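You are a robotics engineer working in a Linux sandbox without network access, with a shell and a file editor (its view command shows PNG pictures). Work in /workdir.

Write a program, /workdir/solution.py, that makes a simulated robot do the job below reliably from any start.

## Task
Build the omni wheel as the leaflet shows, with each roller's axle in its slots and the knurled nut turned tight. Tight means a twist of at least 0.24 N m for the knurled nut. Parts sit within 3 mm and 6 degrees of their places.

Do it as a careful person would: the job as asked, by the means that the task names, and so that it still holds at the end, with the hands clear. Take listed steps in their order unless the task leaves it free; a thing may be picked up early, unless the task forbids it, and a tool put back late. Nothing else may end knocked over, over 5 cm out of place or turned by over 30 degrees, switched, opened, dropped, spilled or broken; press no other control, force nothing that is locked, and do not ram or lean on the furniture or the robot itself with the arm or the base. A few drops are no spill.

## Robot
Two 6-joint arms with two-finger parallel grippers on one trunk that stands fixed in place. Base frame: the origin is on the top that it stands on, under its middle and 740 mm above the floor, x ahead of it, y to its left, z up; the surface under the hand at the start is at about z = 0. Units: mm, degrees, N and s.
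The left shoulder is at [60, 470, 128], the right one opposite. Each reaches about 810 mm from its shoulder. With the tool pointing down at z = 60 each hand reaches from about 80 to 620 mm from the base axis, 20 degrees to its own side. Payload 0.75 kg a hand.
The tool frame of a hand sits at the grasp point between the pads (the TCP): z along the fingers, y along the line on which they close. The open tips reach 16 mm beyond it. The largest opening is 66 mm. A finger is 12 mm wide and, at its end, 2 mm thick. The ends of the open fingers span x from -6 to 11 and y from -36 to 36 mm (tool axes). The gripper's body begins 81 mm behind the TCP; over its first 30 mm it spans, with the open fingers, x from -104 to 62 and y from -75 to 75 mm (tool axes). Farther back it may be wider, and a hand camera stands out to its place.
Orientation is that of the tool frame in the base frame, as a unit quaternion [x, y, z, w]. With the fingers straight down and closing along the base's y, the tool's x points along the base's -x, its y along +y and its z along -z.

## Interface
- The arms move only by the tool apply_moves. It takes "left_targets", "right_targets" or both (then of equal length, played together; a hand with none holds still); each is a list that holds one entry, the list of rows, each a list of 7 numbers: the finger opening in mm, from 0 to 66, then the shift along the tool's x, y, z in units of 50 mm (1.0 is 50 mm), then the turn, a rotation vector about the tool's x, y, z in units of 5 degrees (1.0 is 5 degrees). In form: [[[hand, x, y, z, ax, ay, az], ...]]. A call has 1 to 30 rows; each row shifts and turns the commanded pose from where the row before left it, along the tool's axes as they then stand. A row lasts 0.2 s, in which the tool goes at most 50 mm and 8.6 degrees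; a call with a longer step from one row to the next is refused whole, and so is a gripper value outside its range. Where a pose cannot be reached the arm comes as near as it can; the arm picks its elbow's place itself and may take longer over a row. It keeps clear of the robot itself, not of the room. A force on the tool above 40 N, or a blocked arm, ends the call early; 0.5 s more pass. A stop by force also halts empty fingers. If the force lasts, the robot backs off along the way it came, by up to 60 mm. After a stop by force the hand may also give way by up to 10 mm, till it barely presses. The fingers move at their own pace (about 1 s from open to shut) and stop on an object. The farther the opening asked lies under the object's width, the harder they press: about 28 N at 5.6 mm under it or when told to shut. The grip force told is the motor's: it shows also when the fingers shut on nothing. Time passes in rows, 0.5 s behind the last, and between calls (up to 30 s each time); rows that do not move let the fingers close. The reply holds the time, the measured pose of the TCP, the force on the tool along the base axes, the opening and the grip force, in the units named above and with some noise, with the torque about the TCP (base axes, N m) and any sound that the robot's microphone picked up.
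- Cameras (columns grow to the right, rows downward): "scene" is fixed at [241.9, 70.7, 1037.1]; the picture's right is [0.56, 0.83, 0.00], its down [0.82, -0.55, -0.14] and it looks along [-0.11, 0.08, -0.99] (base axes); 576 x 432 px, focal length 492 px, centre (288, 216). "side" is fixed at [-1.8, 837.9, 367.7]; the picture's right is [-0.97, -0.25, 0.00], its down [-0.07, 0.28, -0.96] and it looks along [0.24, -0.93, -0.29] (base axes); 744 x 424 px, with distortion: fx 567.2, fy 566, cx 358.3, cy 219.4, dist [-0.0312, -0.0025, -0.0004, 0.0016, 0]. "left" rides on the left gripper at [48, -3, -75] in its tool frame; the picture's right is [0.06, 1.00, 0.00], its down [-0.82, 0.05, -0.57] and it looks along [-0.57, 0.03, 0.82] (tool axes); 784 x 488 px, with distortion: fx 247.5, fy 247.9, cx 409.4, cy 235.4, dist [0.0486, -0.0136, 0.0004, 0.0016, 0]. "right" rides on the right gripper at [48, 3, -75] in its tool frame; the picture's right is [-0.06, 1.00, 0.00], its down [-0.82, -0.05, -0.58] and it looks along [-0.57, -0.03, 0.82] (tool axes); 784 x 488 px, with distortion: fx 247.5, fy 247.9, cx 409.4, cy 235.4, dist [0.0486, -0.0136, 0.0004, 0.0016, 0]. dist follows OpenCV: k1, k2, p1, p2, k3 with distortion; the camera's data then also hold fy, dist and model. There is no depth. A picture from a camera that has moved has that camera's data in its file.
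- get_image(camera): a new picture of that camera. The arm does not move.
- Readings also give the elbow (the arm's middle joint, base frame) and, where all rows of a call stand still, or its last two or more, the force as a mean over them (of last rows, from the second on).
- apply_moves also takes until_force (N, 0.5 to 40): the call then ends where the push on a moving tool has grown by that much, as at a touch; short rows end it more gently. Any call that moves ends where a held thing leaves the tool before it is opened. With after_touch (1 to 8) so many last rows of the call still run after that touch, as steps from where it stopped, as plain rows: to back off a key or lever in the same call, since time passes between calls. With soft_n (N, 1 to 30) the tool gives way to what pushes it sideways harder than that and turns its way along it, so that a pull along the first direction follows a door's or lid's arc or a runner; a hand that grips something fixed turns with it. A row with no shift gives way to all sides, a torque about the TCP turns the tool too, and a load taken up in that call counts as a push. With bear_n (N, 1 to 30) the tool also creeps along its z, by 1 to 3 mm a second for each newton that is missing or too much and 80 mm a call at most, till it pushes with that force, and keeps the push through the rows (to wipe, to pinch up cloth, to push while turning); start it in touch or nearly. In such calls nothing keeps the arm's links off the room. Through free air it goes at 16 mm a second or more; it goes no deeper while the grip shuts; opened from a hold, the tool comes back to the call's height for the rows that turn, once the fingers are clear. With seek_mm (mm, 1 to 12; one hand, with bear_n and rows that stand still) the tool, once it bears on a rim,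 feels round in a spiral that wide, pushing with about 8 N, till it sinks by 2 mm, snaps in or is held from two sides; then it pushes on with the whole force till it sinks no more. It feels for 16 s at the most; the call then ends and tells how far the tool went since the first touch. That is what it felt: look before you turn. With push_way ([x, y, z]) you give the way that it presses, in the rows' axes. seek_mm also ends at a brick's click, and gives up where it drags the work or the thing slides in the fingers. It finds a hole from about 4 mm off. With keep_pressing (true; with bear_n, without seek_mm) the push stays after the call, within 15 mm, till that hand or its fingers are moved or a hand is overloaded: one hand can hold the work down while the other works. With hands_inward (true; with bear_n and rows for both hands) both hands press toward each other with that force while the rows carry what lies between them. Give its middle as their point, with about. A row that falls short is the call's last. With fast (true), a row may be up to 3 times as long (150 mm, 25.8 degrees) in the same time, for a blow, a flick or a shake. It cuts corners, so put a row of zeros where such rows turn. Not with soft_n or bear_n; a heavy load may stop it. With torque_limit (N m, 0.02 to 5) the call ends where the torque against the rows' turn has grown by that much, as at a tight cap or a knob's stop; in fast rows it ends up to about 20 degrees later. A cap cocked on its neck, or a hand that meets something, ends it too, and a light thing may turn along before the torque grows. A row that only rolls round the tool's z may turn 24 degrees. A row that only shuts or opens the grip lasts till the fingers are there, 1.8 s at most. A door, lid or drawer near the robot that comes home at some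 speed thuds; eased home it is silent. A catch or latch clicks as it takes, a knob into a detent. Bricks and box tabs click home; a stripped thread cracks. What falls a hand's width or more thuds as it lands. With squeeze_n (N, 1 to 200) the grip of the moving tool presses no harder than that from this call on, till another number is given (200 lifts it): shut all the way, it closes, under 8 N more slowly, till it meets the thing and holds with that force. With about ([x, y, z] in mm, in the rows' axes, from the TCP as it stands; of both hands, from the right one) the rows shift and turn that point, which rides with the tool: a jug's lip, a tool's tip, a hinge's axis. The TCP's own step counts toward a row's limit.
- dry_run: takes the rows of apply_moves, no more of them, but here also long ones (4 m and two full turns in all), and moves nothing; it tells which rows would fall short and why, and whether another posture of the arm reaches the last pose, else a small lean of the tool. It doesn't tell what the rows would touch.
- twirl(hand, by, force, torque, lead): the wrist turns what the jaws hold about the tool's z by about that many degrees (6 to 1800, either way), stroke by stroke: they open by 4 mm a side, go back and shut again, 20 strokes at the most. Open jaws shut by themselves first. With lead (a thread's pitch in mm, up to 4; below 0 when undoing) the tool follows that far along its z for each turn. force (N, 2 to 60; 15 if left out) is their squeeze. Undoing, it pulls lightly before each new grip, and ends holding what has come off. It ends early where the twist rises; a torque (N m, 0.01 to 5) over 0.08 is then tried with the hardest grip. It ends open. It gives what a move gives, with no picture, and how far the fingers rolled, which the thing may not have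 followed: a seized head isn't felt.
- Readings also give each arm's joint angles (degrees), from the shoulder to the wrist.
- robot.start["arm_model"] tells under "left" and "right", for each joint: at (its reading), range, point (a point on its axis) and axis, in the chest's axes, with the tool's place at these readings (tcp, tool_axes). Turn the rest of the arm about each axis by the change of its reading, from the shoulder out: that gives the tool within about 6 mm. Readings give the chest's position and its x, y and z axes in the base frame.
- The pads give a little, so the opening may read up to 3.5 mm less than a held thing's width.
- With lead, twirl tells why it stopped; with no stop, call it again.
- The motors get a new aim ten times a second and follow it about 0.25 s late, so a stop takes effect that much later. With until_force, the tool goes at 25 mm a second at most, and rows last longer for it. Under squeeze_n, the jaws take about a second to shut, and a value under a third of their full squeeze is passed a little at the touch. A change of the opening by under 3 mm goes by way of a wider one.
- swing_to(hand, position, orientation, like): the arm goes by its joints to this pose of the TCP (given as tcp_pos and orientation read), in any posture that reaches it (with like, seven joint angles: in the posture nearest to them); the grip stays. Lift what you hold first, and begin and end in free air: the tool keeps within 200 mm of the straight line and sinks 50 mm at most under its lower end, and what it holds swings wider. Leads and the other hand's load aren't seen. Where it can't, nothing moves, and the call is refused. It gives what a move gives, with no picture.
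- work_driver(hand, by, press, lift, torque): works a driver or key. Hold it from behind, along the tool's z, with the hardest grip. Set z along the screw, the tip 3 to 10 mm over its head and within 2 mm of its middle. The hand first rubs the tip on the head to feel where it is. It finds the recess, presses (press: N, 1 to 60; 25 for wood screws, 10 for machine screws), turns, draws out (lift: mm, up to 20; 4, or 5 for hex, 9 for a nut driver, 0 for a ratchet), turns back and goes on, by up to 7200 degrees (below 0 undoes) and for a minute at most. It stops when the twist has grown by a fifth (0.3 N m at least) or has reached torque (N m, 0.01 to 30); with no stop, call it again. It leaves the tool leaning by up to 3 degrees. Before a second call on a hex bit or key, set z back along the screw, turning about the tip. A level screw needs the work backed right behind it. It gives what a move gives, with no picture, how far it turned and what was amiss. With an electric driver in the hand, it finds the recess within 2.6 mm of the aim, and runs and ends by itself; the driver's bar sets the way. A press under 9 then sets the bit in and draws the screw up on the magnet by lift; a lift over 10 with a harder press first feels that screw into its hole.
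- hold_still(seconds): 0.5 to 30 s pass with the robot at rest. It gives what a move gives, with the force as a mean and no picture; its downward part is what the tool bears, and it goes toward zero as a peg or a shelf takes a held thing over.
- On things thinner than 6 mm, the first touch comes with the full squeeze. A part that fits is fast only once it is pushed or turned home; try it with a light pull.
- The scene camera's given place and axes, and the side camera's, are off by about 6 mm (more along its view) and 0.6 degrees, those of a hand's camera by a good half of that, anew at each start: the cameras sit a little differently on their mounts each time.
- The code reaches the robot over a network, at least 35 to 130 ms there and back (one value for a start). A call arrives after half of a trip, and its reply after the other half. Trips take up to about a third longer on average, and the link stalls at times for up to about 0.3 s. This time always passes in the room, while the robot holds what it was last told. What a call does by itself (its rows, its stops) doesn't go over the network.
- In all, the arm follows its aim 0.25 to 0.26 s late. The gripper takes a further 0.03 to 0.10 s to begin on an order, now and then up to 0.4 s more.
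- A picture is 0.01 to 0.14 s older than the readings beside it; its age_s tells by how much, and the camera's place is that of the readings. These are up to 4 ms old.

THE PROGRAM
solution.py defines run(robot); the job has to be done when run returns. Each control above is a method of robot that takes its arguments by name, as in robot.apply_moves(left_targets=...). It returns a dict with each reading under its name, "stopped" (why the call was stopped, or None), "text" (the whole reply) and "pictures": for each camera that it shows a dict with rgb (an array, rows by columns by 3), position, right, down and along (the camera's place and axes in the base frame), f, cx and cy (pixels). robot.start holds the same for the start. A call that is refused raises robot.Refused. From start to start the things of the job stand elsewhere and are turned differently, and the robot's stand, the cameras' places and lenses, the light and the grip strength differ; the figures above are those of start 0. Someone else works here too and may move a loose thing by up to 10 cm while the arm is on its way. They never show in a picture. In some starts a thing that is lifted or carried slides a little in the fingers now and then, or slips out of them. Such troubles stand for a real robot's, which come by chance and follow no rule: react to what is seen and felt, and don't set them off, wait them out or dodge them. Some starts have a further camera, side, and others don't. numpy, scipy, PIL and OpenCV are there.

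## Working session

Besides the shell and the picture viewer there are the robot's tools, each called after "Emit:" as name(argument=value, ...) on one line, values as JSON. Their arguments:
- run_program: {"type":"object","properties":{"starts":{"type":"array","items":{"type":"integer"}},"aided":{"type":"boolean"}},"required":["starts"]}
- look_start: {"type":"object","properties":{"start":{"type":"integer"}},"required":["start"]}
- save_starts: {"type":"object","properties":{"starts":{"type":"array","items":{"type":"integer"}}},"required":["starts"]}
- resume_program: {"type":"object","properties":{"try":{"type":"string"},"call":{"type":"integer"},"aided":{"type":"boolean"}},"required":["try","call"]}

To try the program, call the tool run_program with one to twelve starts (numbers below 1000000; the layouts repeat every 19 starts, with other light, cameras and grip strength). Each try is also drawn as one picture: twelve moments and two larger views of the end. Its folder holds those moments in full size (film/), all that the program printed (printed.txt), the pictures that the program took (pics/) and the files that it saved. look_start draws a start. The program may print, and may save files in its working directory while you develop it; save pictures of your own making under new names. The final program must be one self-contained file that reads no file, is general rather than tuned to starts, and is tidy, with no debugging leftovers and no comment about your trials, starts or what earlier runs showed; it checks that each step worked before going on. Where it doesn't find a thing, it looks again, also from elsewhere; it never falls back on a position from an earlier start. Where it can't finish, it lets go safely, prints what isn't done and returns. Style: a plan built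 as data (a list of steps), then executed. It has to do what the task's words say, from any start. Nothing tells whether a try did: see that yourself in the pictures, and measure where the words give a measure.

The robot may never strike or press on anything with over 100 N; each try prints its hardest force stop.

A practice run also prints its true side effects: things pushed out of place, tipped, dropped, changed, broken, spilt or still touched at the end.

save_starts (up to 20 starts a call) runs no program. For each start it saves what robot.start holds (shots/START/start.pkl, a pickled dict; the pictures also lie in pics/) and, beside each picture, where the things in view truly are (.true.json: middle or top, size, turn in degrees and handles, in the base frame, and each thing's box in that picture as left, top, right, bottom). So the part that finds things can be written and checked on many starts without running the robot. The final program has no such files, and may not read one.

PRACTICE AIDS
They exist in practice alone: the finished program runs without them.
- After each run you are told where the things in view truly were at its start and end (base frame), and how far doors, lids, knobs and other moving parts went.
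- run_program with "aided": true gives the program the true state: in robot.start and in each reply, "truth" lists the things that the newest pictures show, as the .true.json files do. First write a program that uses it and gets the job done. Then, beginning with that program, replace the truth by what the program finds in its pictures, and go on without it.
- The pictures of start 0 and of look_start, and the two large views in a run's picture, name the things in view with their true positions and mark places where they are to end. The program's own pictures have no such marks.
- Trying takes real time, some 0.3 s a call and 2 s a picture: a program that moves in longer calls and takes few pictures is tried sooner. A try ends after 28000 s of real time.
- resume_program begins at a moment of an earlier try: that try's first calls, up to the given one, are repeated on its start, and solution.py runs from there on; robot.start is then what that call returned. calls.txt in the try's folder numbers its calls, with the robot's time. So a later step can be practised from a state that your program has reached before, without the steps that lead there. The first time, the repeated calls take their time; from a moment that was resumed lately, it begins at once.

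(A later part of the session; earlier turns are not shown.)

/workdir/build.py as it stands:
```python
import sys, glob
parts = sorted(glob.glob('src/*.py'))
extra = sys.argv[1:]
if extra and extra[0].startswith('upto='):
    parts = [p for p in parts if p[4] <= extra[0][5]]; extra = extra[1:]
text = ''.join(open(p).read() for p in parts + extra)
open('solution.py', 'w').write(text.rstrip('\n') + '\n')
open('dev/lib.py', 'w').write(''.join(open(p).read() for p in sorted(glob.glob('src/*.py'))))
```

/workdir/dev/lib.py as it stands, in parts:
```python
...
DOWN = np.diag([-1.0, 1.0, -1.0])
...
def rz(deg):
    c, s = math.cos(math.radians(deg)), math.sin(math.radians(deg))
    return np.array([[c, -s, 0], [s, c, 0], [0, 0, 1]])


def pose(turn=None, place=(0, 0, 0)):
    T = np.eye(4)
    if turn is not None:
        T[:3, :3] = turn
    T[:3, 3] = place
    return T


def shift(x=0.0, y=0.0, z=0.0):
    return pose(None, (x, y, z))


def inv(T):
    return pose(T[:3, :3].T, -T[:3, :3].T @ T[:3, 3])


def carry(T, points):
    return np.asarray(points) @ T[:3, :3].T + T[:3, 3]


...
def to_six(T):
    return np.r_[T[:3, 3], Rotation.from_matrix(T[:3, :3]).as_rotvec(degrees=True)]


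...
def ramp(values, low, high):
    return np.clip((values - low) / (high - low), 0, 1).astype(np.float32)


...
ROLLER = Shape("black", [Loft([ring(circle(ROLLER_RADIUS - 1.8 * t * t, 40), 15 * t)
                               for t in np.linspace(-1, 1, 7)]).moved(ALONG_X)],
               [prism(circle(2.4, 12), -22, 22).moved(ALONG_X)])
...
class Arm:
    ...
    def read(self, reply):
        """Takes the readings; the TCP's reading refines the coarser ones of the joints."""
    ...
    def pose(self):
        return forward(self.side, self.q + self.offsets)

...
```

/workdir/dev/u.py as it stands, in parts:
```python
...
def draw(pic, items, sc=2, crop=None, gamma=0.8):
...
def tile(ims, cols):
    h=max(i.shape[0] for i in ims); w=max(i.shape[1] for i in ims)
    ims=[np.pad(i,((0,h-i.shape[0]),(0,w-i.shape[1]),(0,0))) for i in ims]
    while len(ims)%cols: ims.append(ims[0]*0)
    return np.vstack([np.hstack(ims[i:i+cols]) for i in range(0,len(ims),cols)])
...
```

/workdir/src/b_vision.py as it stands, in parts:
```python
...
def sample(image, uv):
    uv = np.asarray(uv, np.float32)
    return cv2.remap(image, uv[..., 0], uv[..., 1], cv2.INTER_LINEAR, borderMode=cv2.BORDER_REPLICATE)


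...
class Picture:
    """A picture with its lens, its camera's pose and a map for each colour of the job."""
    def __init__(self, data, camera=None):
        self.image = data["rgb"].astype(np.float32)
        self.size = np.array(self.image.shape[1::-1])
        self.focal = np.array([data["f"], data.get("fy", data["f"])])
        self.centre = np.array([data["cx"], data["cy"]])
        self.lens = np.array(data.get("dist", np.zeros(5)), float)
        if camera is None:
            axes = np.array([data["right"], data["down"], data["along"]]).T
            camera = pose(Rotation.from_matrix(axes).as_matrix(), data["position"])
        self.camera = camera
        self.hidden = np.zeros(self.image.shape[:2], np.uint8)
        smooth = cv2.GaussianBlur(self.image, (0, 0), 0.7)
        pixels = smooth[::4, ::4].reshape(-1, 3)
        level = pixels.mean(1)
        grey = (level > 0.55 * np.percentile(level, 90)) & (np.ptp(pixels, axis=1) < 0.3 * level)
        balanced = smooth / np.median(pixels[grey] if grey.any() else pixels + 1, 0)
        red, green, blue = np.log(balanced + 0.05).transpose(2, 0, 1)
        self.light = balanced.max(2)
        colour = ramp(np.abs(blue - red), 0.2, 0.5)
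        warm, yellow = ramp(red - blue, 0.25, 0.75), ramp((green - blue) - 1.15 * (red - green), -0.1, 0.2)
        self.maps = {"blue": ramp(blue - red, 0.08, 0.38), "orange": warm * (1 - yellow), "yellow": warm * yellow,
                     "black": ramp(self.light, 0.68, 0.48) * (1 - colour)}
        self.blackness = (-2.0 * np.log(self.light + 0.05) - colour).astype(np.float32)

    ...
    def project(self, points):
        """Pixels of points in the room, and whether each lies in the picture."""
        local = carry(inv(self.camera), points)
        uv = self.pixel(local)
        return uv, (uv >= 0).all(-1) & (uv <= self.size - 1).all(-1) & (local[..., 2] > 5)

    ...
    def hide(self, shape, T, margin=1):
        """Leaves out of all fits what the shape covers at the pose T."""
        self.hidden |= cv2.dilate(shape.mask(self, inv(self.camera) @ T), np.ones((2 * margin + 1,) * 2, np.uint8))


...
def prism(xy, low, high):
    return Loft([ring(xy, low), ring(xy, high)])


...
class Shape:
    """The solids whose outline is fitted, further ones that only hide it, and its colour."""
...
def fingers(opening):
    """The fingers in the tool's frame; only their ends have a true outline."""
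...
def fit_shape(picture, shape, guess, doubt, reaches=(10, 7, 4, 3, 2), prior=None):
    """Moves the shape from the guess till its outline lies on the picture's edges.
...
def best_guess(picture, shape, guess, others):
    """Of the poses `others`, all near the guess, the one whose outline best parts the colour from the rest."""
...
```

View /workdir/v/holder.png

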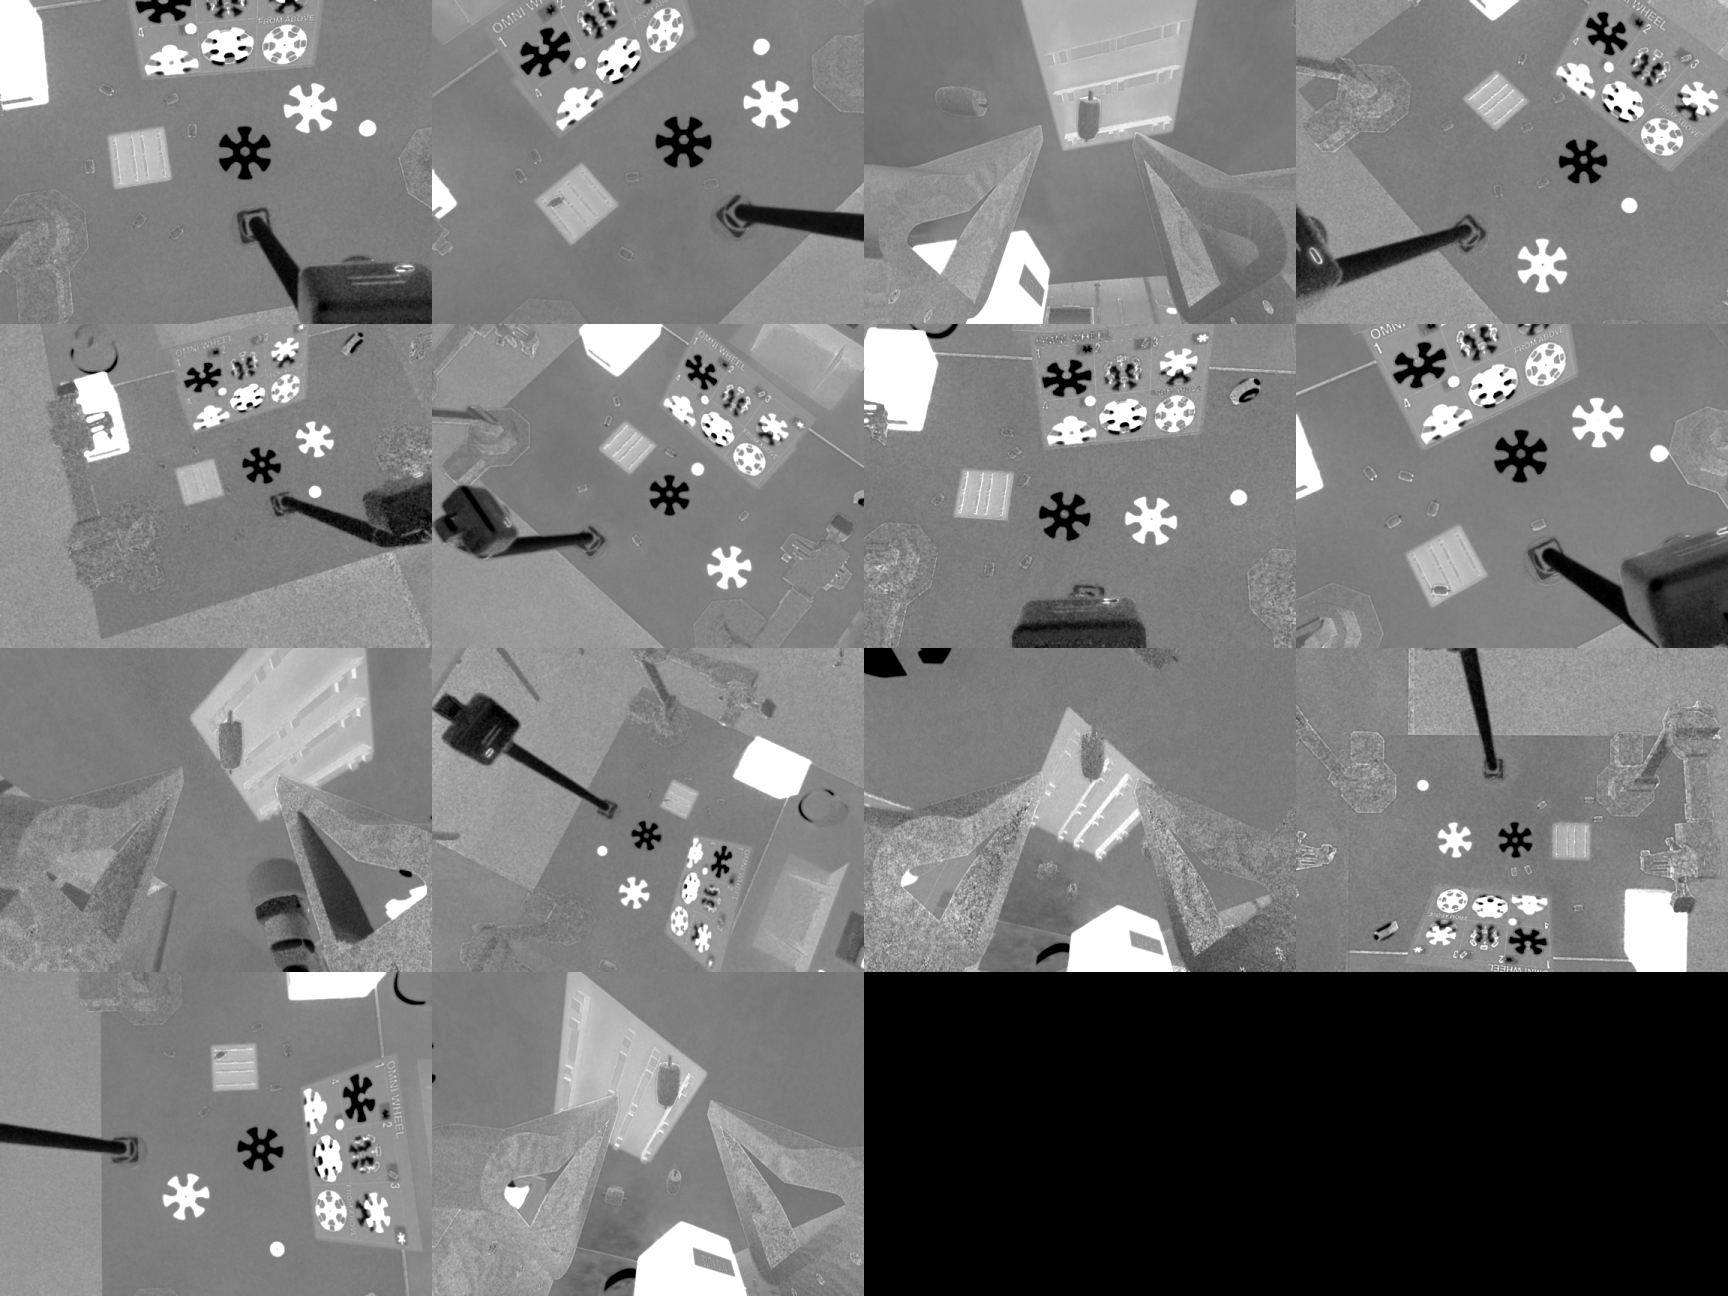

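```bash
cd /workdir && python3 - <<'EOF'
s=open('src/b_vision.py').read()
s=s.replace('''        self.maps = {"blue": ramp(blue - red, 0.08, 0.38), "orange": warm * (1 - yellow), "yellow": warm * yellow,
                     "black": ramp(self.light, 0.68, 0.48) * (1 - colour)}''','''        dark = ramp(self.light, 0.68, 0.48)
        self.maps = {"blue": ramp(blue - red, 0.08, 0.38), "orange": warm * (1 - yellow), "yellow": warm * yellow,
                     "black": dark * (1 - colour),
                     "cream": ramp((red + green) / 2 - blue, 0.03, 0.09) * (1 - warm) * (1 - dark)}''')
open('src/b_vision.py','w').write(s)
EOF
python3 build.py && cd dev && cat > hv3.py <<'EOF'
from u import *
ims=[]
for hz in (4,):
  PL=Shape('cream',[prism(np.array([[-64,-66],[64,-66],[64,66],[-64,66]]),0,hz)])
  for st in (20,27,29,34):
    L=pickle.load(open(f'../runs/023_start{st}/log.pkl','rb'))
    h=[t for t in L[0][7] if t['name']=='roller holder'][0]
    for e in L:
        if e[0]!='holder': continue
        p=Picture(e[2],e[3]@e[4]); p.hide(fingers(e[5]),e[3])
        g=pose(rz(h['yaw']+90),(h['centre'][0],h['centre'][1],0))
        g=best_guess(p,PL,g,[shift(x,y)@g@pose(rz(a)) for x in range(-24,25,3) for y in range(-24,25,3) for a in range(-10,11,2)])
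        f=fit_shape(p,PL,g,(10,10,10,5,5,5),(14,10,7,4,3,2))
        print(st,f.count,round(f.share,2),to_six(inv(g)@f.pose),f.spread)
        if len(ims)<12 and f.count>200:
            for z in (17,21):
                s=np.arange(-72,72,.25); x,y=np.meshgrid(s,s)
                uv,_=p.project(carry(f.pose,np.stack([x,y,0*x+z],-1)))
                im=sample(p.image,uv)[...,::-1].clip(0,255).astype(np.uint8).copy()
                for k in range(-70,71,10):
                    i=int((k+72)*4); im[i,::4]=(0,0,255); im[::4,i]=(0,0,255)
                ims.append(im)
cv2.imwrite('../v/holder.png',tile(ims[:6],3))
EOF
python3 hv3.py
```

```text
20 140 1.0 [ 0.59 -1.74 -0.13  0.44 -0.71  0.16] [0.06 0.08 0.07 0.1  0.14 0.05]
20 185 0.94 [ 0.11  1.11 -0.77  0.25 -1.09  0.26] [0.03 0.06 0.06 0.15 0.07 0.03]
20 174 0.84 [ 0.6   0.45 -0.21  0.62 -0.88  0.22] [0.04 0.03 0.08 0.06 0.13 0.03]
27 145 0.9 [-0.07  0.04 -0.28  1.85 -0.78  1.33] [0.05 0.03 0.08 0.08 0.12 0.03]
27 115 0.69 [ 1.2   0.57 -0.72  2.18 -0.55  1.2 ] [0.08 0.05 0.19 0.15 0.12 0.06]
27 168 0.88 [ 0.17 -1.73 -0.87  2.13 -0.47  1.14] [0.04 0.05 0.05 0.11 0.07 0.03]
29 121 0.74 [-0.87  1.59 -1.1  -1.3   3.18  1.11] [0.08 0.05 0.19 0.13 0.13 0.06]
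29 151 0.85 [ 0.67  1.83 -1.12 -1.61  3.25  1.22] [0.06 0.04 0.07 0.07 0.14 0.04]
29 119 0.89 [ 0.95  0.37 -1.13 -1.38  2.49 -1.07] [0.05 0.22 0.25 0.31 0.25 0.11]
34 190 0.96 [ 1.1  -0.22 -0.73 -0.55  1.95  0.19] [0.03 0.09 0.05 0.19 0.07 0.03]
34 131 0.96 [ 0.06 -0.4  -0.74 -0.34  1.85  0.14] [0.09 0.07 0.14 0.16 0.16 0.06]
34 138 0.88 [-0.04 -0.99 -0.38 -0.38  1.63  0.29] [0.08 0.03 0.08 0.11 0.16 0.04]Traceback (most recent call last):
  File "/workdir/dev/hv3.py", line 23, in <module>
    cv2.imwrite('../v/holder.png',tile(ims[:6],3))
                                  ~~~~^^^^^^^^^^^
  File "/workdir/dev/u.py", line 16, in tile
    h=max(i.shape[0] for i in ims); w=max(i.shape[1] for i in ims)
ValueError: max() iterable argument is empty
```

View /workdir/v/holder.png

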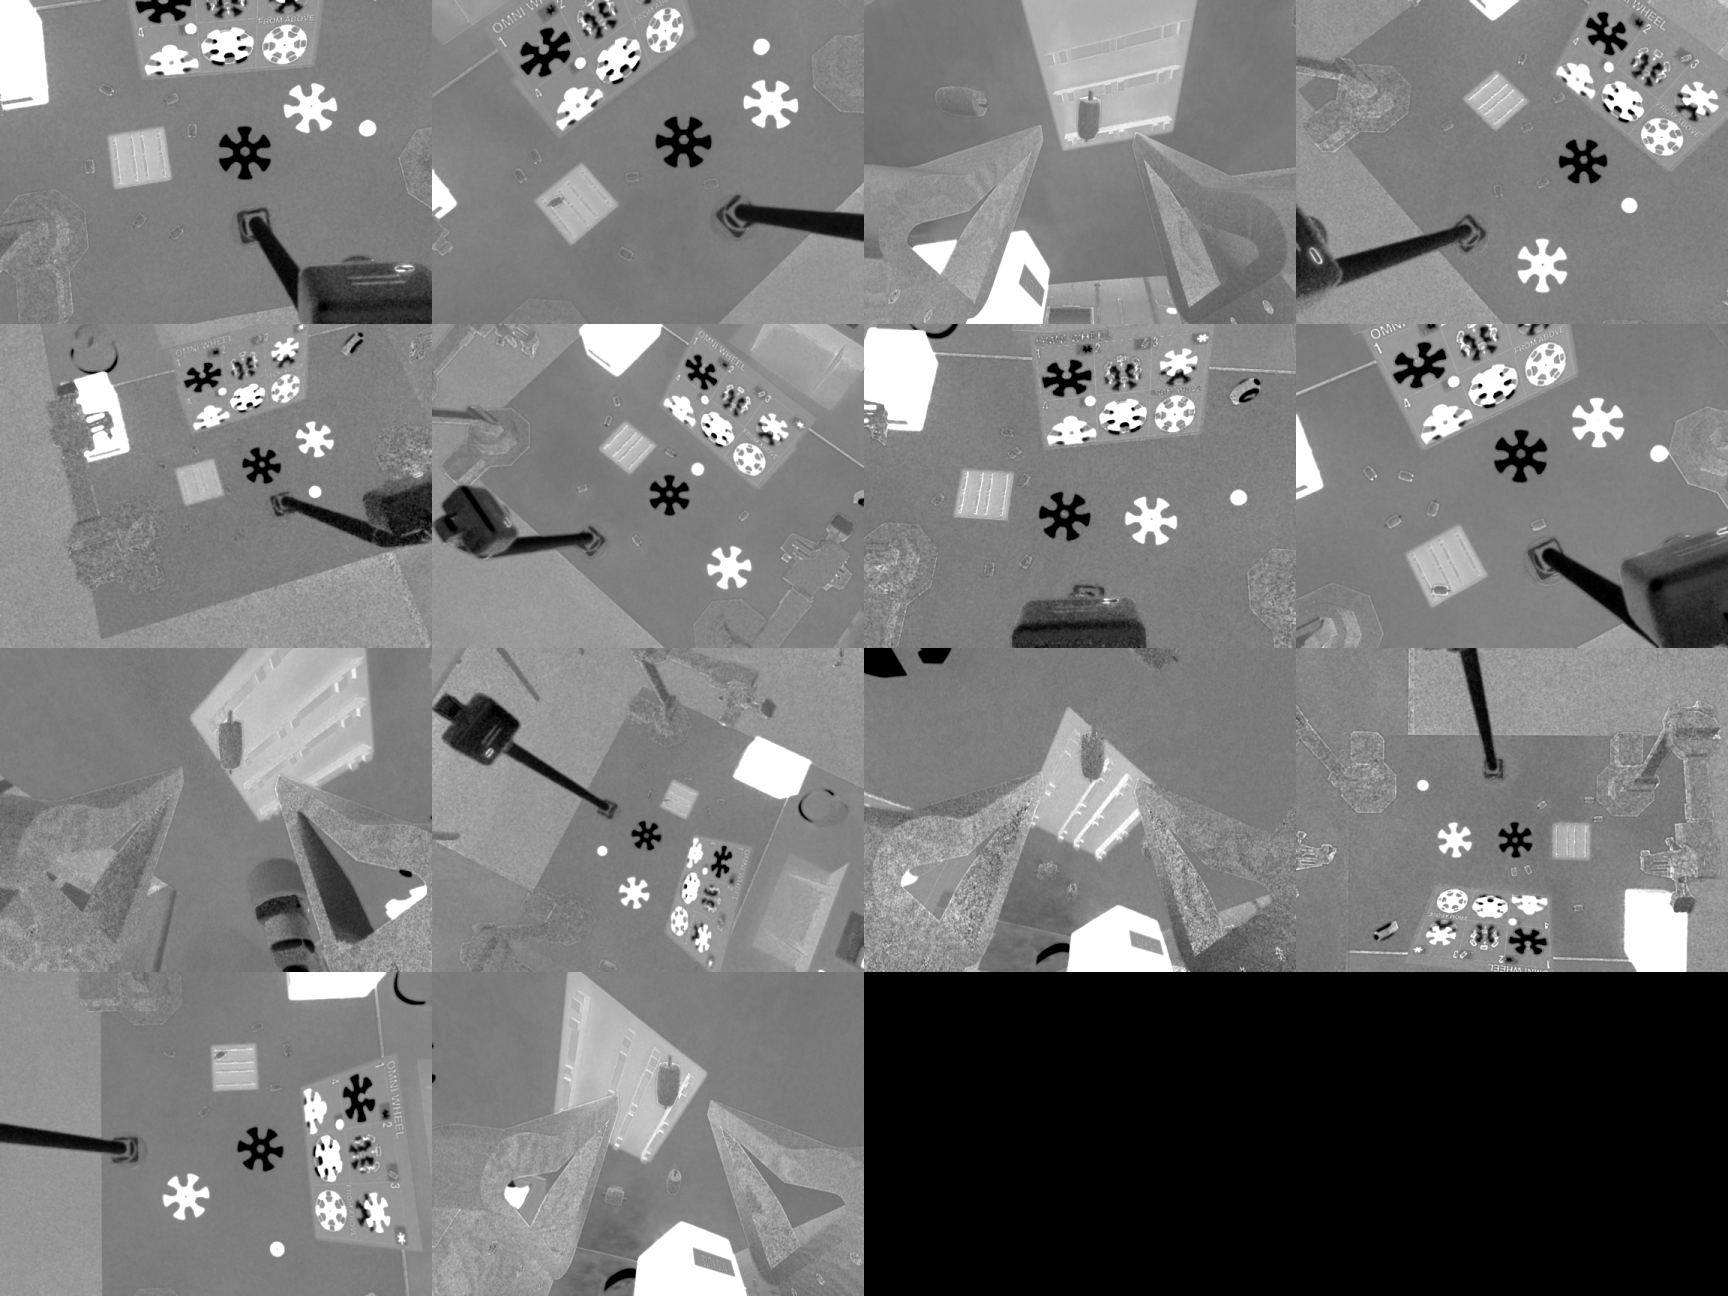

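```bash
cd /workdir/dev && sed -i 's/f.count>200/f.count>170/' hv3.py && python3 hv3.py >/dev/null
```

```text
(no output)
```

View /workdir/v/holder.png

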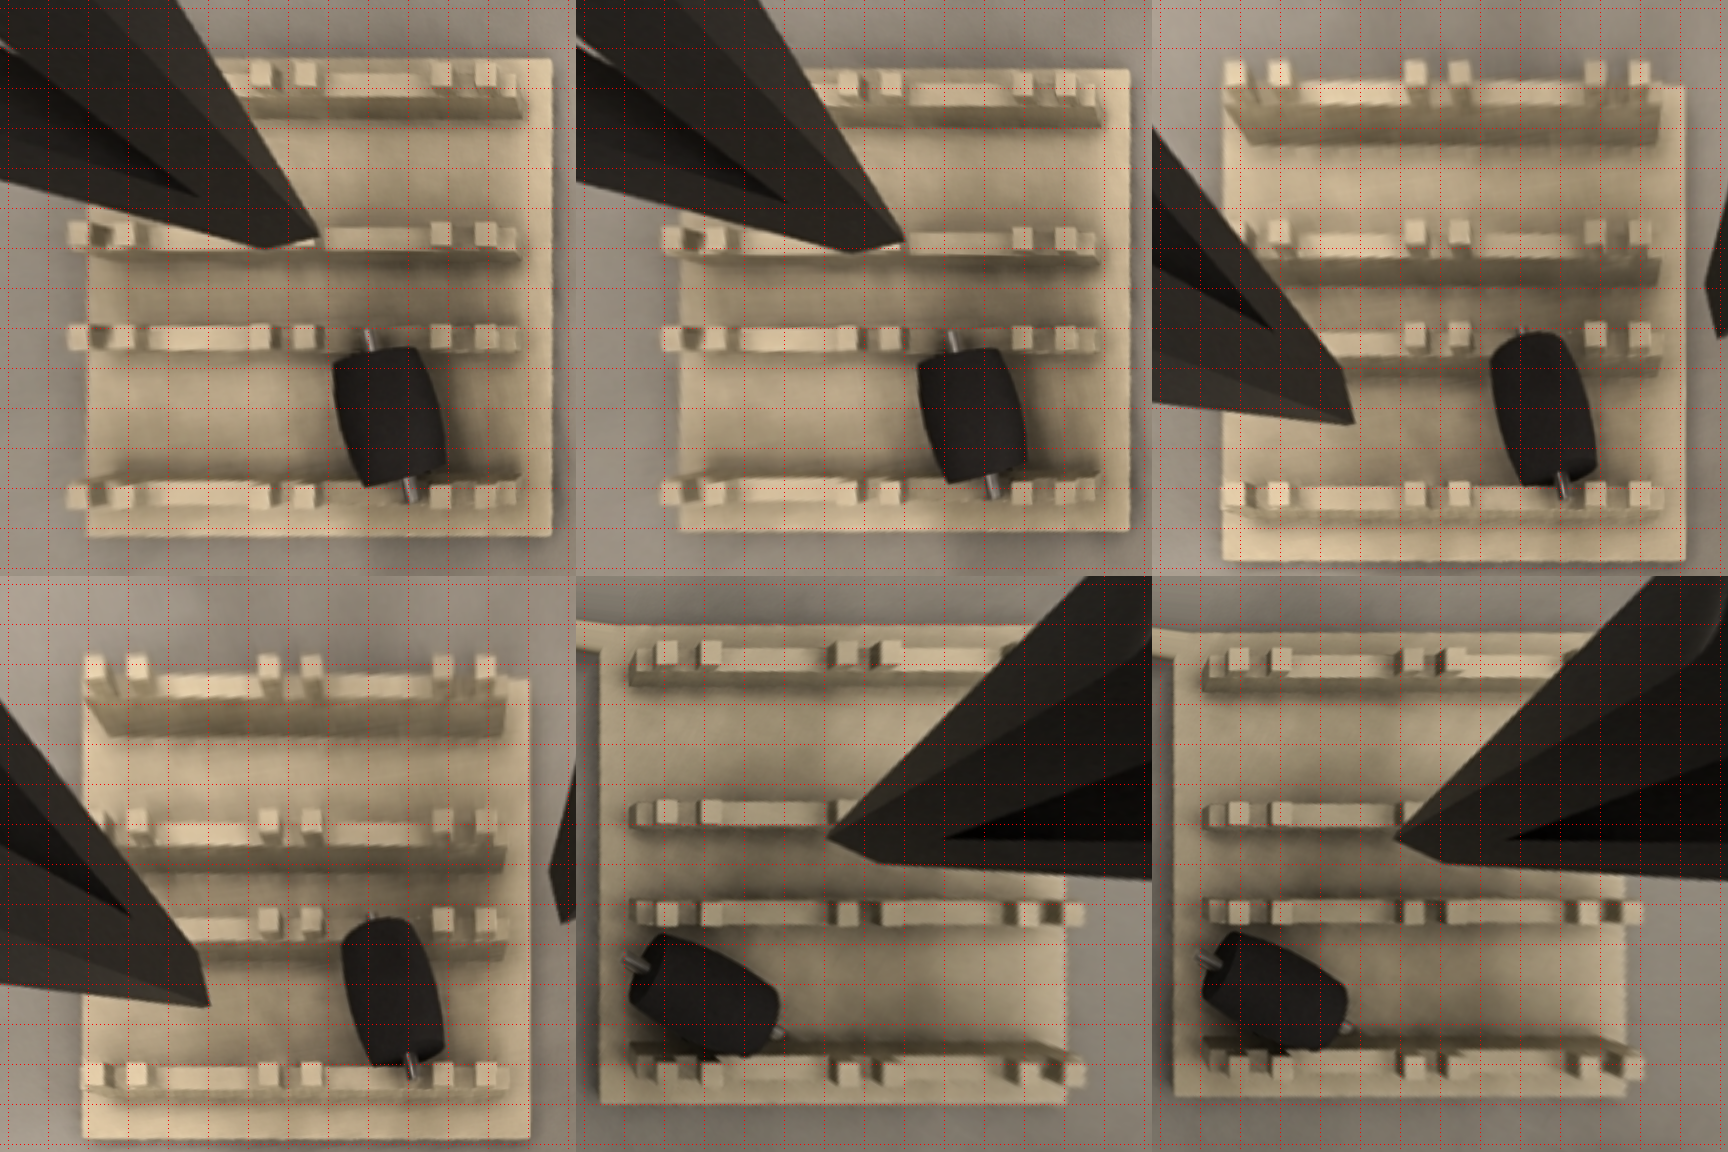

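```bash
cd /workdir
cat runs/010_start4/printed.txt | head -40; cat runs/012_start4/printed.txt | head -60; cd dev && cat > hv4.py <<'EOF'
from u import *
L=pickle.load(open('../runs/010_start4/log.pkl','rb'))
print([e[0] for e in L][:7],len(L))
ims=[]
for e in L:
    p=Picture(e[2],e[3]@e[4]); p.hide(fingers(e[5]),e[3])
    if e[0] in('held','hover','in'):
        rel=e[6] if e[0]=='held' else e[6][0]
        f=fit_shape(p,ROLLER,e[3]@rel,(3,.5,3,.01,5,2),(7,4,3,2))
        print(e[0],f.count,round(f.share,2),to_six(inv(e[3])@f.pose@pose(DOWN))[:3],to_six(inv(e[3]@rel)@f.pose),f.spread)
        if len(ims)<6: ims.append(draw(p,[(ROLLER,f.pose)],3,(320,80,500,260),.6))
cv2.imwrite('../v/a.png',tile(ims,3))
EOF
python3 hv4.py
```

```text
mount True [ 44.16  -4.89 -73.46 -28.09 -26.24  83.49]
409 0.95 0.2 [ 0.   -0.11 -0.1   3.77 -0.14  0.  ]
396 0.92 0.6 [-0.    0.17 -0.62  3.8   0.29  1.75]
349 0.89 0.9 [-0.    0.08 -0.47  3.74  0.15  1.7 ]
481 0.85 1.4 [-0.    0.08 -0.47  3.71  0.15  1.71]
376 0.94 1.5 [-0.    0.05 -0.41  3.74  0.07  1.68]
hub [315.48  -1.26   0.  ] 20.826849366716317
roller [93.0, 149.0, 12.0] 86.0 [ 87.8  145.04  10.11] 84.7 68 1.0
 at grasp [-0.03  0.14  0.21 -0.07 -0.17  0.11] [-0.8 -1.2  3. ]
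 shut 21.2 22.6 [ 0.54 -0.41  1.36  0.32 -0.03  0.15]
 hub [ 0.08 -0.01 -0.04  0.16 -0.07  0.07] 379 0.95 [0.02 0.02 0.05 0.05 0.05 0.02]
   21 [ -0.55   1.84 -22.67   0.08  -0.32  -0.07] [ 2.4 -2.6  3.6]
   15 [  0.01   1.56 -15.62  -0.07  -0.09   0.06] [ 2.2 -1.9  3.2]
   9 [ 0.71  0.37 -8.5  -0.09 -0.04  0.08] [ 1.6 -0.6  3.3]
   4 [ 1.03 -0.76 -2.84  0.19  0.25  0.06] [-2.9  5.2  2.9]
   0.5 [-0.13  0.1  -1.6  -0.07 -0.04  0.02] [ 0.9 -2.   3.9]
 up [  0.25  -0.41 -26.12  -0.02   0.13   0.05]
roller [336.0, 121.0, 12.0] -11.0 [331.41 112.58  10.43] 167.5 71 1.0
 at grasp [ 0.27 -0.33  0.34 -0.02  0.06  0.18] [ 0.  -0.7  4.6]
 shut 21.2 20.0 [ 0.05 -0.85  1.27 -0.09 -0.11  0.19]
 hub [ 0.1   0.62  0.1   0.41 -0.17  0.2 ] 413 0.98 [0.01 0.02 0.06 0.05 0.06 0.02]
   21 [  0.17  -2.9  -20.05   0.41  -0.2   -0.16] [1.  0.3 2.4]
   15 [  1.2   -1.27 -15.55   0.09   0.22   0.32] [ 1.1 -3.1  2.8]
   9 [  0.6   -0.15 -11.23   0.04   0.14  -0.04] [-1.6  1.3  4.7]
   4 [-0.65  0.09 -2.05 -0.3   0.06 -0.04] [ 1.8 -2.7  3.9]
   0.5 [-0.5   0.08  0.05 -0.17 -0.05 -0.03] [ 1.5 -2.7  3.8]
 up [  1.16   1.66 -26.19  -0.17  -0.05  -0.02]
roller [191.0, 48.0, 12.0] 12.0 [185.12  42.48   9.99] 10.6 71 1.0
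 at grasp [ 0.3   0.92  0.06 -0.05 -0.06  0.23] [ 1.  -2.1  3.2]
 shut 21.2 19.1 [0.89 0.83 0.74 0.08 0.02 0.2 ]
 hub [-0.45 -0.44  0.07 -0.14 -0.18  0.09] 182 0.89 [0.03 0.03 0.09 0.09 0.09 0.04]
   21 [  0.28   1.32 -20.9   -0.29  -0.06   0.09] [ 0.6 -2.5  4.2]
   15 [  0.4    0.55 -15.43  -0.09  -0.19   0.05] [ 2.4 -1.4  3. ]
   9 [ 0.75 -0.49 -8.12 -0.06 -0.18  0.06] [ 1.8 -1.6  3.6]
   4 [ 1.05 -1.24 -3.99  0.31  0.08 -0.27] [-4.8  9.1  3.5]
   0.5 [ 1.04 -0.15 -0.39  0.25  0.07 -0.1 ] [-0.5  3.1  5.3]
 up [  1.62  -2.07 -26.7    0.21   0.17   0.01]
roller [345.0, 355.0, 12.0] 32.0 [344.7  346.68  11.08] 30.8 72 1.0
 at grasp [ 0.75 -0.3   0.08 -0.04  0.33  0.31] [ 1.2 -1.5  5.3]
 shut 21.2 21.9 [ 0.01 -0.88  0.89  0.23  0.04  0.08]
mount True [ 50.23   0.9  -81.69 -27.13 -28.44  90.24]
193 0.86 0.3 [-0.    0.08  0.03 -4.4  -0.72  0.25]
221 0.79 0.6 [-0.    0.58 -0.79 -4.44 -0.7  -5.74]
226 0.79 1.2 [ 0.    0.5  -0.74 -4.14 -0.41 -5.71]
220 0.54 1.2 [ 0.    0.5  -0.74 -4.14 -0.41 -5.71]
249 0.69 1.1 [-0.    0.47 -0.68 -4.12 -0.49 -5.73]
hub [336.78  -0.57   0.  ] 20.932084828800726
upper [ 320.89 -198.19    1.11] 383 0.8665158371040724
held [ 1.05  0.04  0.8   0.01 -0.08  0.07] 548 0.9909584086799277 [0.01 0.01 0.02 0.04 0.05 0.02]
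 hub [ 0.27  0.03 -0.21 -0.09 -0.62 -0.12] 79 0.81 [0.05 0.06 0.11 0.38 0.32 0.09]
   35 [  0.23   2.08 -28.76  -0.3    0.57   0.07] [3.8 5.6 0. ]
   31 [  0.33   1.37 -27.06  -0.26   0.45  -0.05] [ 6.3 10.9  0.8]
   27 [ -0.21  -0.04 -23.92   0.06   0.13  -0.03] [ 5.2 10.9 -0.8]
   22 [ -0.1   -0.05 -23.8   -0.02   0.1    0.02] [ 6.6 12.3  0.5]
{'lower hub': ([323.0, 8.0, 23.0], 22.0, 0), 'upper hub': ([323.0, 7.0, 48.0], -38.0, 0), 'knurled nut': ([313.0, -312.0, 8.0], 82.0, 0)}
   14 [  0.35  -0.06 -14.42   0.1   -0.19   0.04] [ 6.2 11.3  0.8]
   7 [ -0.54  -0.4  -12.04   0.25  -0.58  -0.06] [4.9 8.6 0.5]
   2 [ -1.28  -0.65 -10.3    0.18  -0.95  -0.15] [1.5 3.6 2.8]
   0 [-0.3  -0.8  -2.22  0.19 -0.15  0.13] [-2.2 -5.1 -0.6]
{'lower hub': ([324.0, 7.0, 23.0], 22.0, 0), 'upper hub': ([324.0, 7.0, 26.0], -38.0, 0), 'knurled nut': ([313.0, -312.0, 8.0], 82.0, 0)}
{'lower hub': ([323.0, 7.0, 23.0], 22.0, 0), 'upper hub': ([323.0, 7.0, 26.0], -37.0, 0), 'knurled nut': ([313.0, -312.0, 8.0], 82.0, 0)}
nut [ 322.63 -319.02   -3.37] 65 0.8552631578947368
held 32.0 [ -1.05  -0.16  18.32 -61.17 168.99   0.13] [ 0.04  0.18 -2.38  0.52  0.08 -0.  ] 64 0.8888888888888888 [0.14 0.11 0.12 1.14 1.32 0.01]
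 wheel [ 0.04 -0.12 16.38 -0.18  0.36  0.12] 205 0.88 [0.02 0.02 0.07 0.18 0.15 0.05]
   8 [ 0.21 -1.33 -3.74 -0.09  0.34  0.04] [3.2 5.4 1.8]
   4 [ 0.63 -1.57 -1.26  0.    0.41  0.02] [3.5 5.7 1.4]
   2 [-0.66 -1.18 -0.88 -0.    0.01 -0.02] [4.3 6.7 1.3]
ARM [[-0.059409486571564286, -0.8155935750803511, -0.5755672273444306, 50.226866825253836], [0.9982261399397251, -0.05078285887284422, -0.03107530829674178, 0.8967087165654846], [-0.003884127487603201, -0.5763924197388031, 0.8171638097843701, -81.6866559912431], [0.0, 0.0, 0.0, 1.0]] [-1.4915589837655886e-05, 0.4685803922138041, -0.6835535158110855, -4.115061336711878, -0.4873069202806777, -5.728596696078409] [[0.9340045596050784, -0.35726108469426593, 0.0, 336.77865919762667], [0.35726108469426593, 0.9340045596050784, 0.0, -0.5720482285899529], [0.0, 0.0, 1.0, 0.0], [0.0, 0.0, 0.0, 1.0]] [[-0.5787452598117078, -0.8139886580337362, -0.04976332824398451, 322.2345357103469], [-0.8154185240881114, 0.5766972548644633, 0.05012890190058347, 5.404756843765703], [-0.012105982795535594, 0.06958980402495095, -0.9975022327575627, 82.94977583565273], [0.0, 0.0, 0.0, 1.0]]
['held', 'hover', 'in', 'open', 'after', 'held', 'hover'] 30
held 59 1.0 [2.7  0.12 6.82] [ 0.24  0.32 -0.68 -0.   -0.85  0.21] [0.05 0.03 0.13 0.01 0.84 0.16]
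hover 58 0.97 [2.81 0.07 6.74] [ 0.35  0.36 -0.6  -0.   -0.34  0.01] [0.06 0.03 0.12 0.01 0.88 0.18]
in 41 0.66 [2.93 0.   6.42] [ 0.47  0.43 -0.28 -0.   -1.05  0.08] [0.12 0.05 0.24 0.01 1.21 0.23]
held 59 1.0 [3.1  0.01 6.95] [ 0.14  0.82 -0.72 -0.   -0.58 -0.01] [0.05 0.03 0.13 0.01 0.84 0.17]
hover 55 0.9 [ 3.2  -0.06  6.81] [ 0.24  0.89 -0.59 -0.    0.13 -0.24] [0.06 0.04 0.12 0.01 0.88 0.22]
in 33 0.53 [ 3.17 -0.05  6.8 ] [ 0.21  0.88 -0.58 -0.    0.63 -0.32] [0.15 0.06 0.28 0.01 1.43 0.3 ]
held 63 1.0 [ 1.82 -0.03  7.83] [ 0.28  0.8  -1.07  0.    0.67  0.2 ] [0.06 0.03 0.12 0.01 0.84 0.17]
hover 54 0.89 [ 1.84 -0.01  7.79] [ 0.27  0.81 -1.02  0.    1.07  0.16] [0.07 0.03 0.14 0.01 0.96 0.17]
in 38 0.61 [ 1.99 -0.02  7.34] [ 0.11  0.81 -0.58  0.    1.63  0.12] [0.17 0.04 0.3  0.01 1.38 0.21]
held 60 1.0 [ 2.59 -0.1   6.69] [ 0.4  -1.   -0.07  0.    0.31  0.07] [0.05 0.03 0.13 0.01 0.82 0.16]
hover 61 0.98 [ 2.67 -0.09  6.72] [ 0.32 -0.99 -0.11  0.    0.18  0.11] [0.05 0.03 0.12 0.01 0.81 0.16]
in 42 0.7 [ 2.65 -0.08  6.69] [ 0.34 -0.99 -0.07  0.   -0.46  0.13] [0.09 0.03 0.18 0.01 1.14 0.17]
held 0 0.0 [ 2.39 -0.24  6.25] [0. 0. 0. 0. 0. 0.] [inf inf inf inf inf inf]
hover 0 0.0 [ 2.39 -0.24  6.25] [0. 0. 0. 0. 0. 0.] [inf inf inf inf inf inf]
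in 0 0.0 [ 2.39 -0.24  6.25] [0. 0. 0. 0. 0. 0.] [inf inf inf inf inf inf]
held 62 1.0 [3.35 0.02 6.69] [-0.22  0.58 -0.32 -0.   -0.76  0.02] [0.05 0.03 0.12 0.01 0.81 0.16]
hover 62 0.98 [ 3.32 -0.02  6.45] [-0.25  0.62 -0.09 -0.   -1.11 -0.07] [0.05 0.03 0.13 0.01 0.84 0.16]
in 46 0.75 [ 3.35 -0.04  6.53] [-0.23  0.64 -0.16 -0.    0.49 -0.28] [0.08 0.03 0.15 0.01 1.09 0.18]
```

View /workdir/v/a.png

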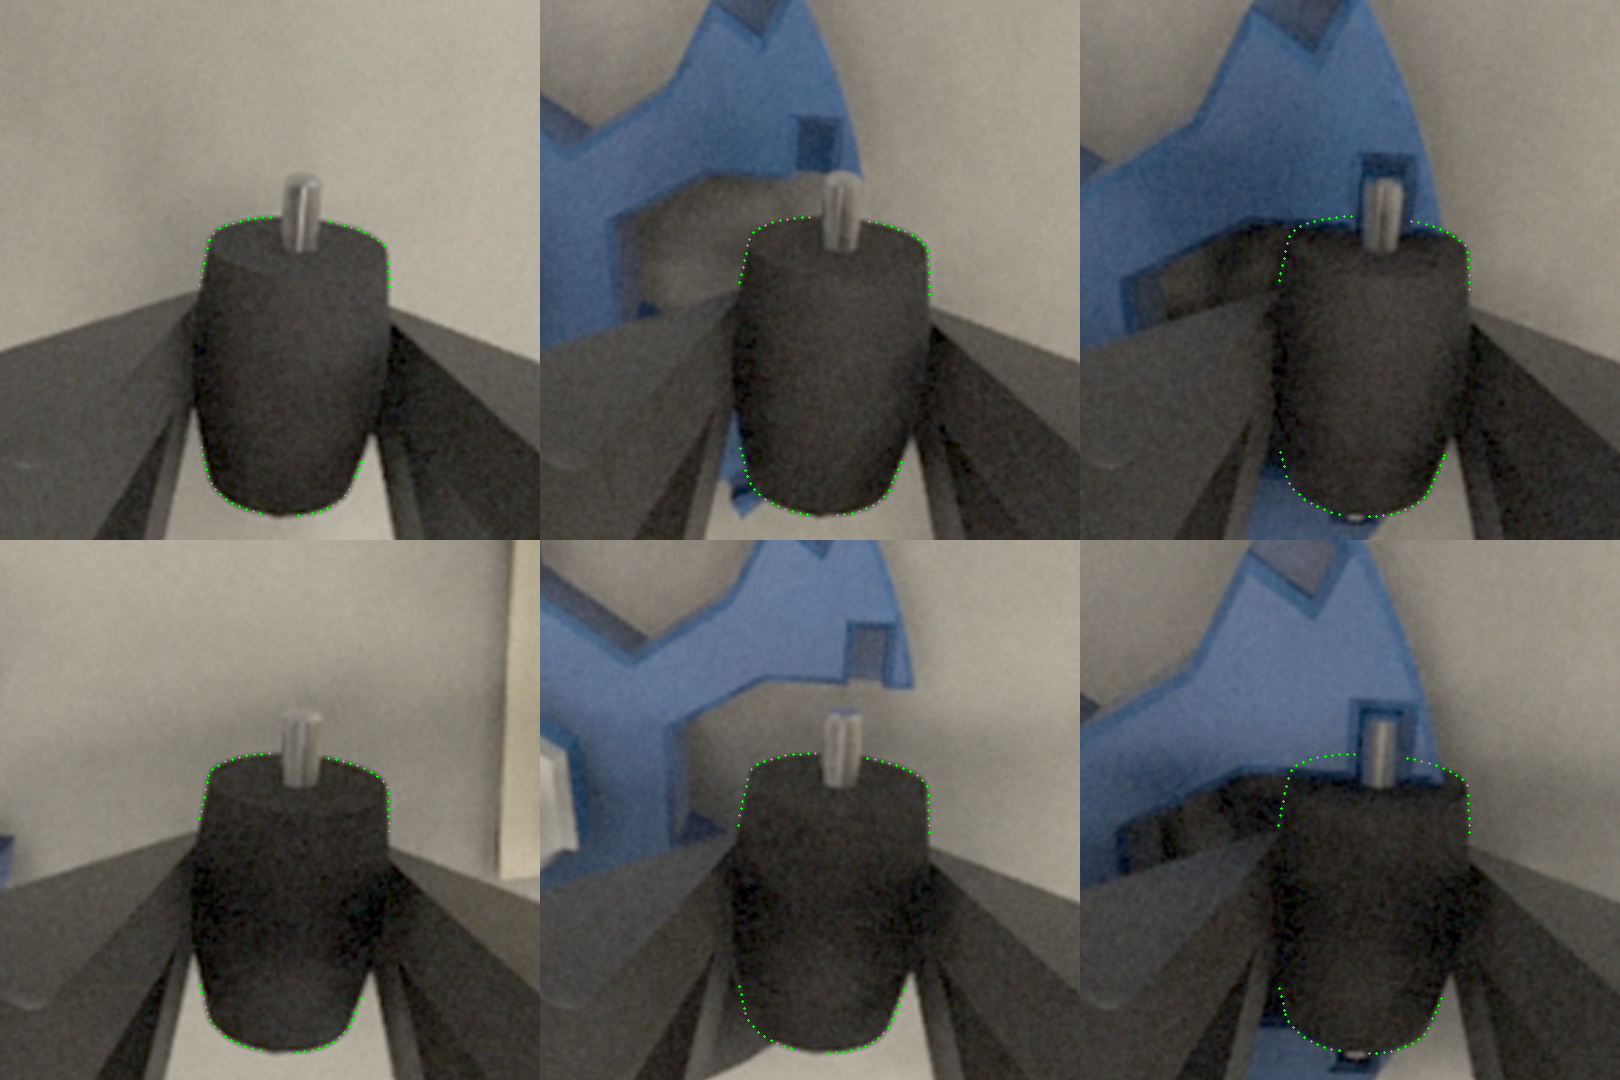

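```bash
cd /workdir && sed -n 40,70p runs/010_start4/printed.txt | cut -c1-160
```

```text
 shut 21.2 21.9 [ 0.01 -0.88  0.89  0.23  0.04  0.08]
 hub [0.16 0.32 0.24 0.02 0.02 0.21] 88 0.89 [0.05 0.04 0.11 0.11 0.1  0.07]
   21 [ -0.48  -1.6  -21.58   0.23  -0.26   0.15] [ 0.4 -2.7  2.7]
   15 [  0.61  -0.27 -12.9   -0.06   0.34  -0.11] [-1.4  1.5  2.8]
   9 [-0.19 -0.4  -8.82  0.02 -0.07 -0.15] [ 0.5 -4.6  2.9]
   4 [-0.31  0.14 -5.72  0.03 -0.15 -0.22] [ 0.8 -3.2  3.9]
   0.5 [-0.58  0.3  -0.62  0.02 -0.22  0.07] [ 1.4 -3.8  3.7]
 up [  3.     0.69 -20.49  -0.05   0.79   0.28]
roller [203.0, 359.0, 12.0] -53.0 [183.  339.   11.5] 0.0 0 0.0
 at grasp [-0.18 -0.25 -0.33  0.08 -0.09 -0.04] [ 0.4 -0.4  5.4]
 shut 16.0 0.0 [ 0.58  0.23  1.26 -0.13  0.32  0.02]
 hub [ 0.57  0.13  0.17  0.22  0.12 -0.14] 69 0.91 [0.06 0.04 0.08 0.11 0.16 0.11]
   21 [  1.64  -0.37 -18.63  -0.23   0.2   -0.04] [  8.3 -17.3   1.1]
   15 [  1.87   0.68 -12.03  -0.33   0.26  -0.08] [  9.2 -17.9  -0.1]
   9 [ 1.27  0.35 -6.91 -0.02 -0.07 -0.07] [  8.4 -20.1   0. ]
   4 [ 0.79  0.52 -7.61  0.01 -0.08 -0.12] [-2.   3.6 -3.2]
   0.5 [-1.98 -0.81 -8.15  0.73 -0.45  0.28] [ 0.6 -2.3  0.6]
 up [ -1.18   1.15 -33.93   0.53  -0.44   0.28]
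roller [424.0, 209.0, 12.0] -71.0 [421.04 198.56  10.69] 108.3 64 1.0
 at grasp [-0.52 -1.12  0.64  0.13  0.14 -0.12] [ 1.2 -0.7  3.6]
 shut 21.2 20.2 [-0.57 -0.59  1.14  0.07  0.02 -0.09]
 hub [-0.84 -0.37 -0.36  0.18  0.14 -0.15] 118 0.98 [0.05 0.08 0.1  0.19 0.23 0.16]
   21 [  0.47  -0.16 -20.53   0.37   0.09  -0.06] [ 3.  -7.2  0.9]
   15 [ -0.49  -0.01 -12.78   0.2   -0.19  -0.05] [  8.8 -15.8   0.8]
   9 [ 0.52 -0.16 -7.83  0.19  0.02 -0.07] [  9.9 -16.8   0.8]
   4 [ 0.51 -0.01 -6.53  0.09 -0.01 -0.07] [ 3.4 -7.4  0.3]
   0.5 [ 0.68  1.18 -2.6  -0.43 -0.   -0.15] [ 6.7 -9.7  2.1]
 up [  1.44  -0.68 -25.55  -0.64   0.14   0.01]
None t: 272.9
left_tcp_pos: [596.0, 344.9, 179.3]
left_orientation: [0.001, 1.0, 0.023, 0.006]
```

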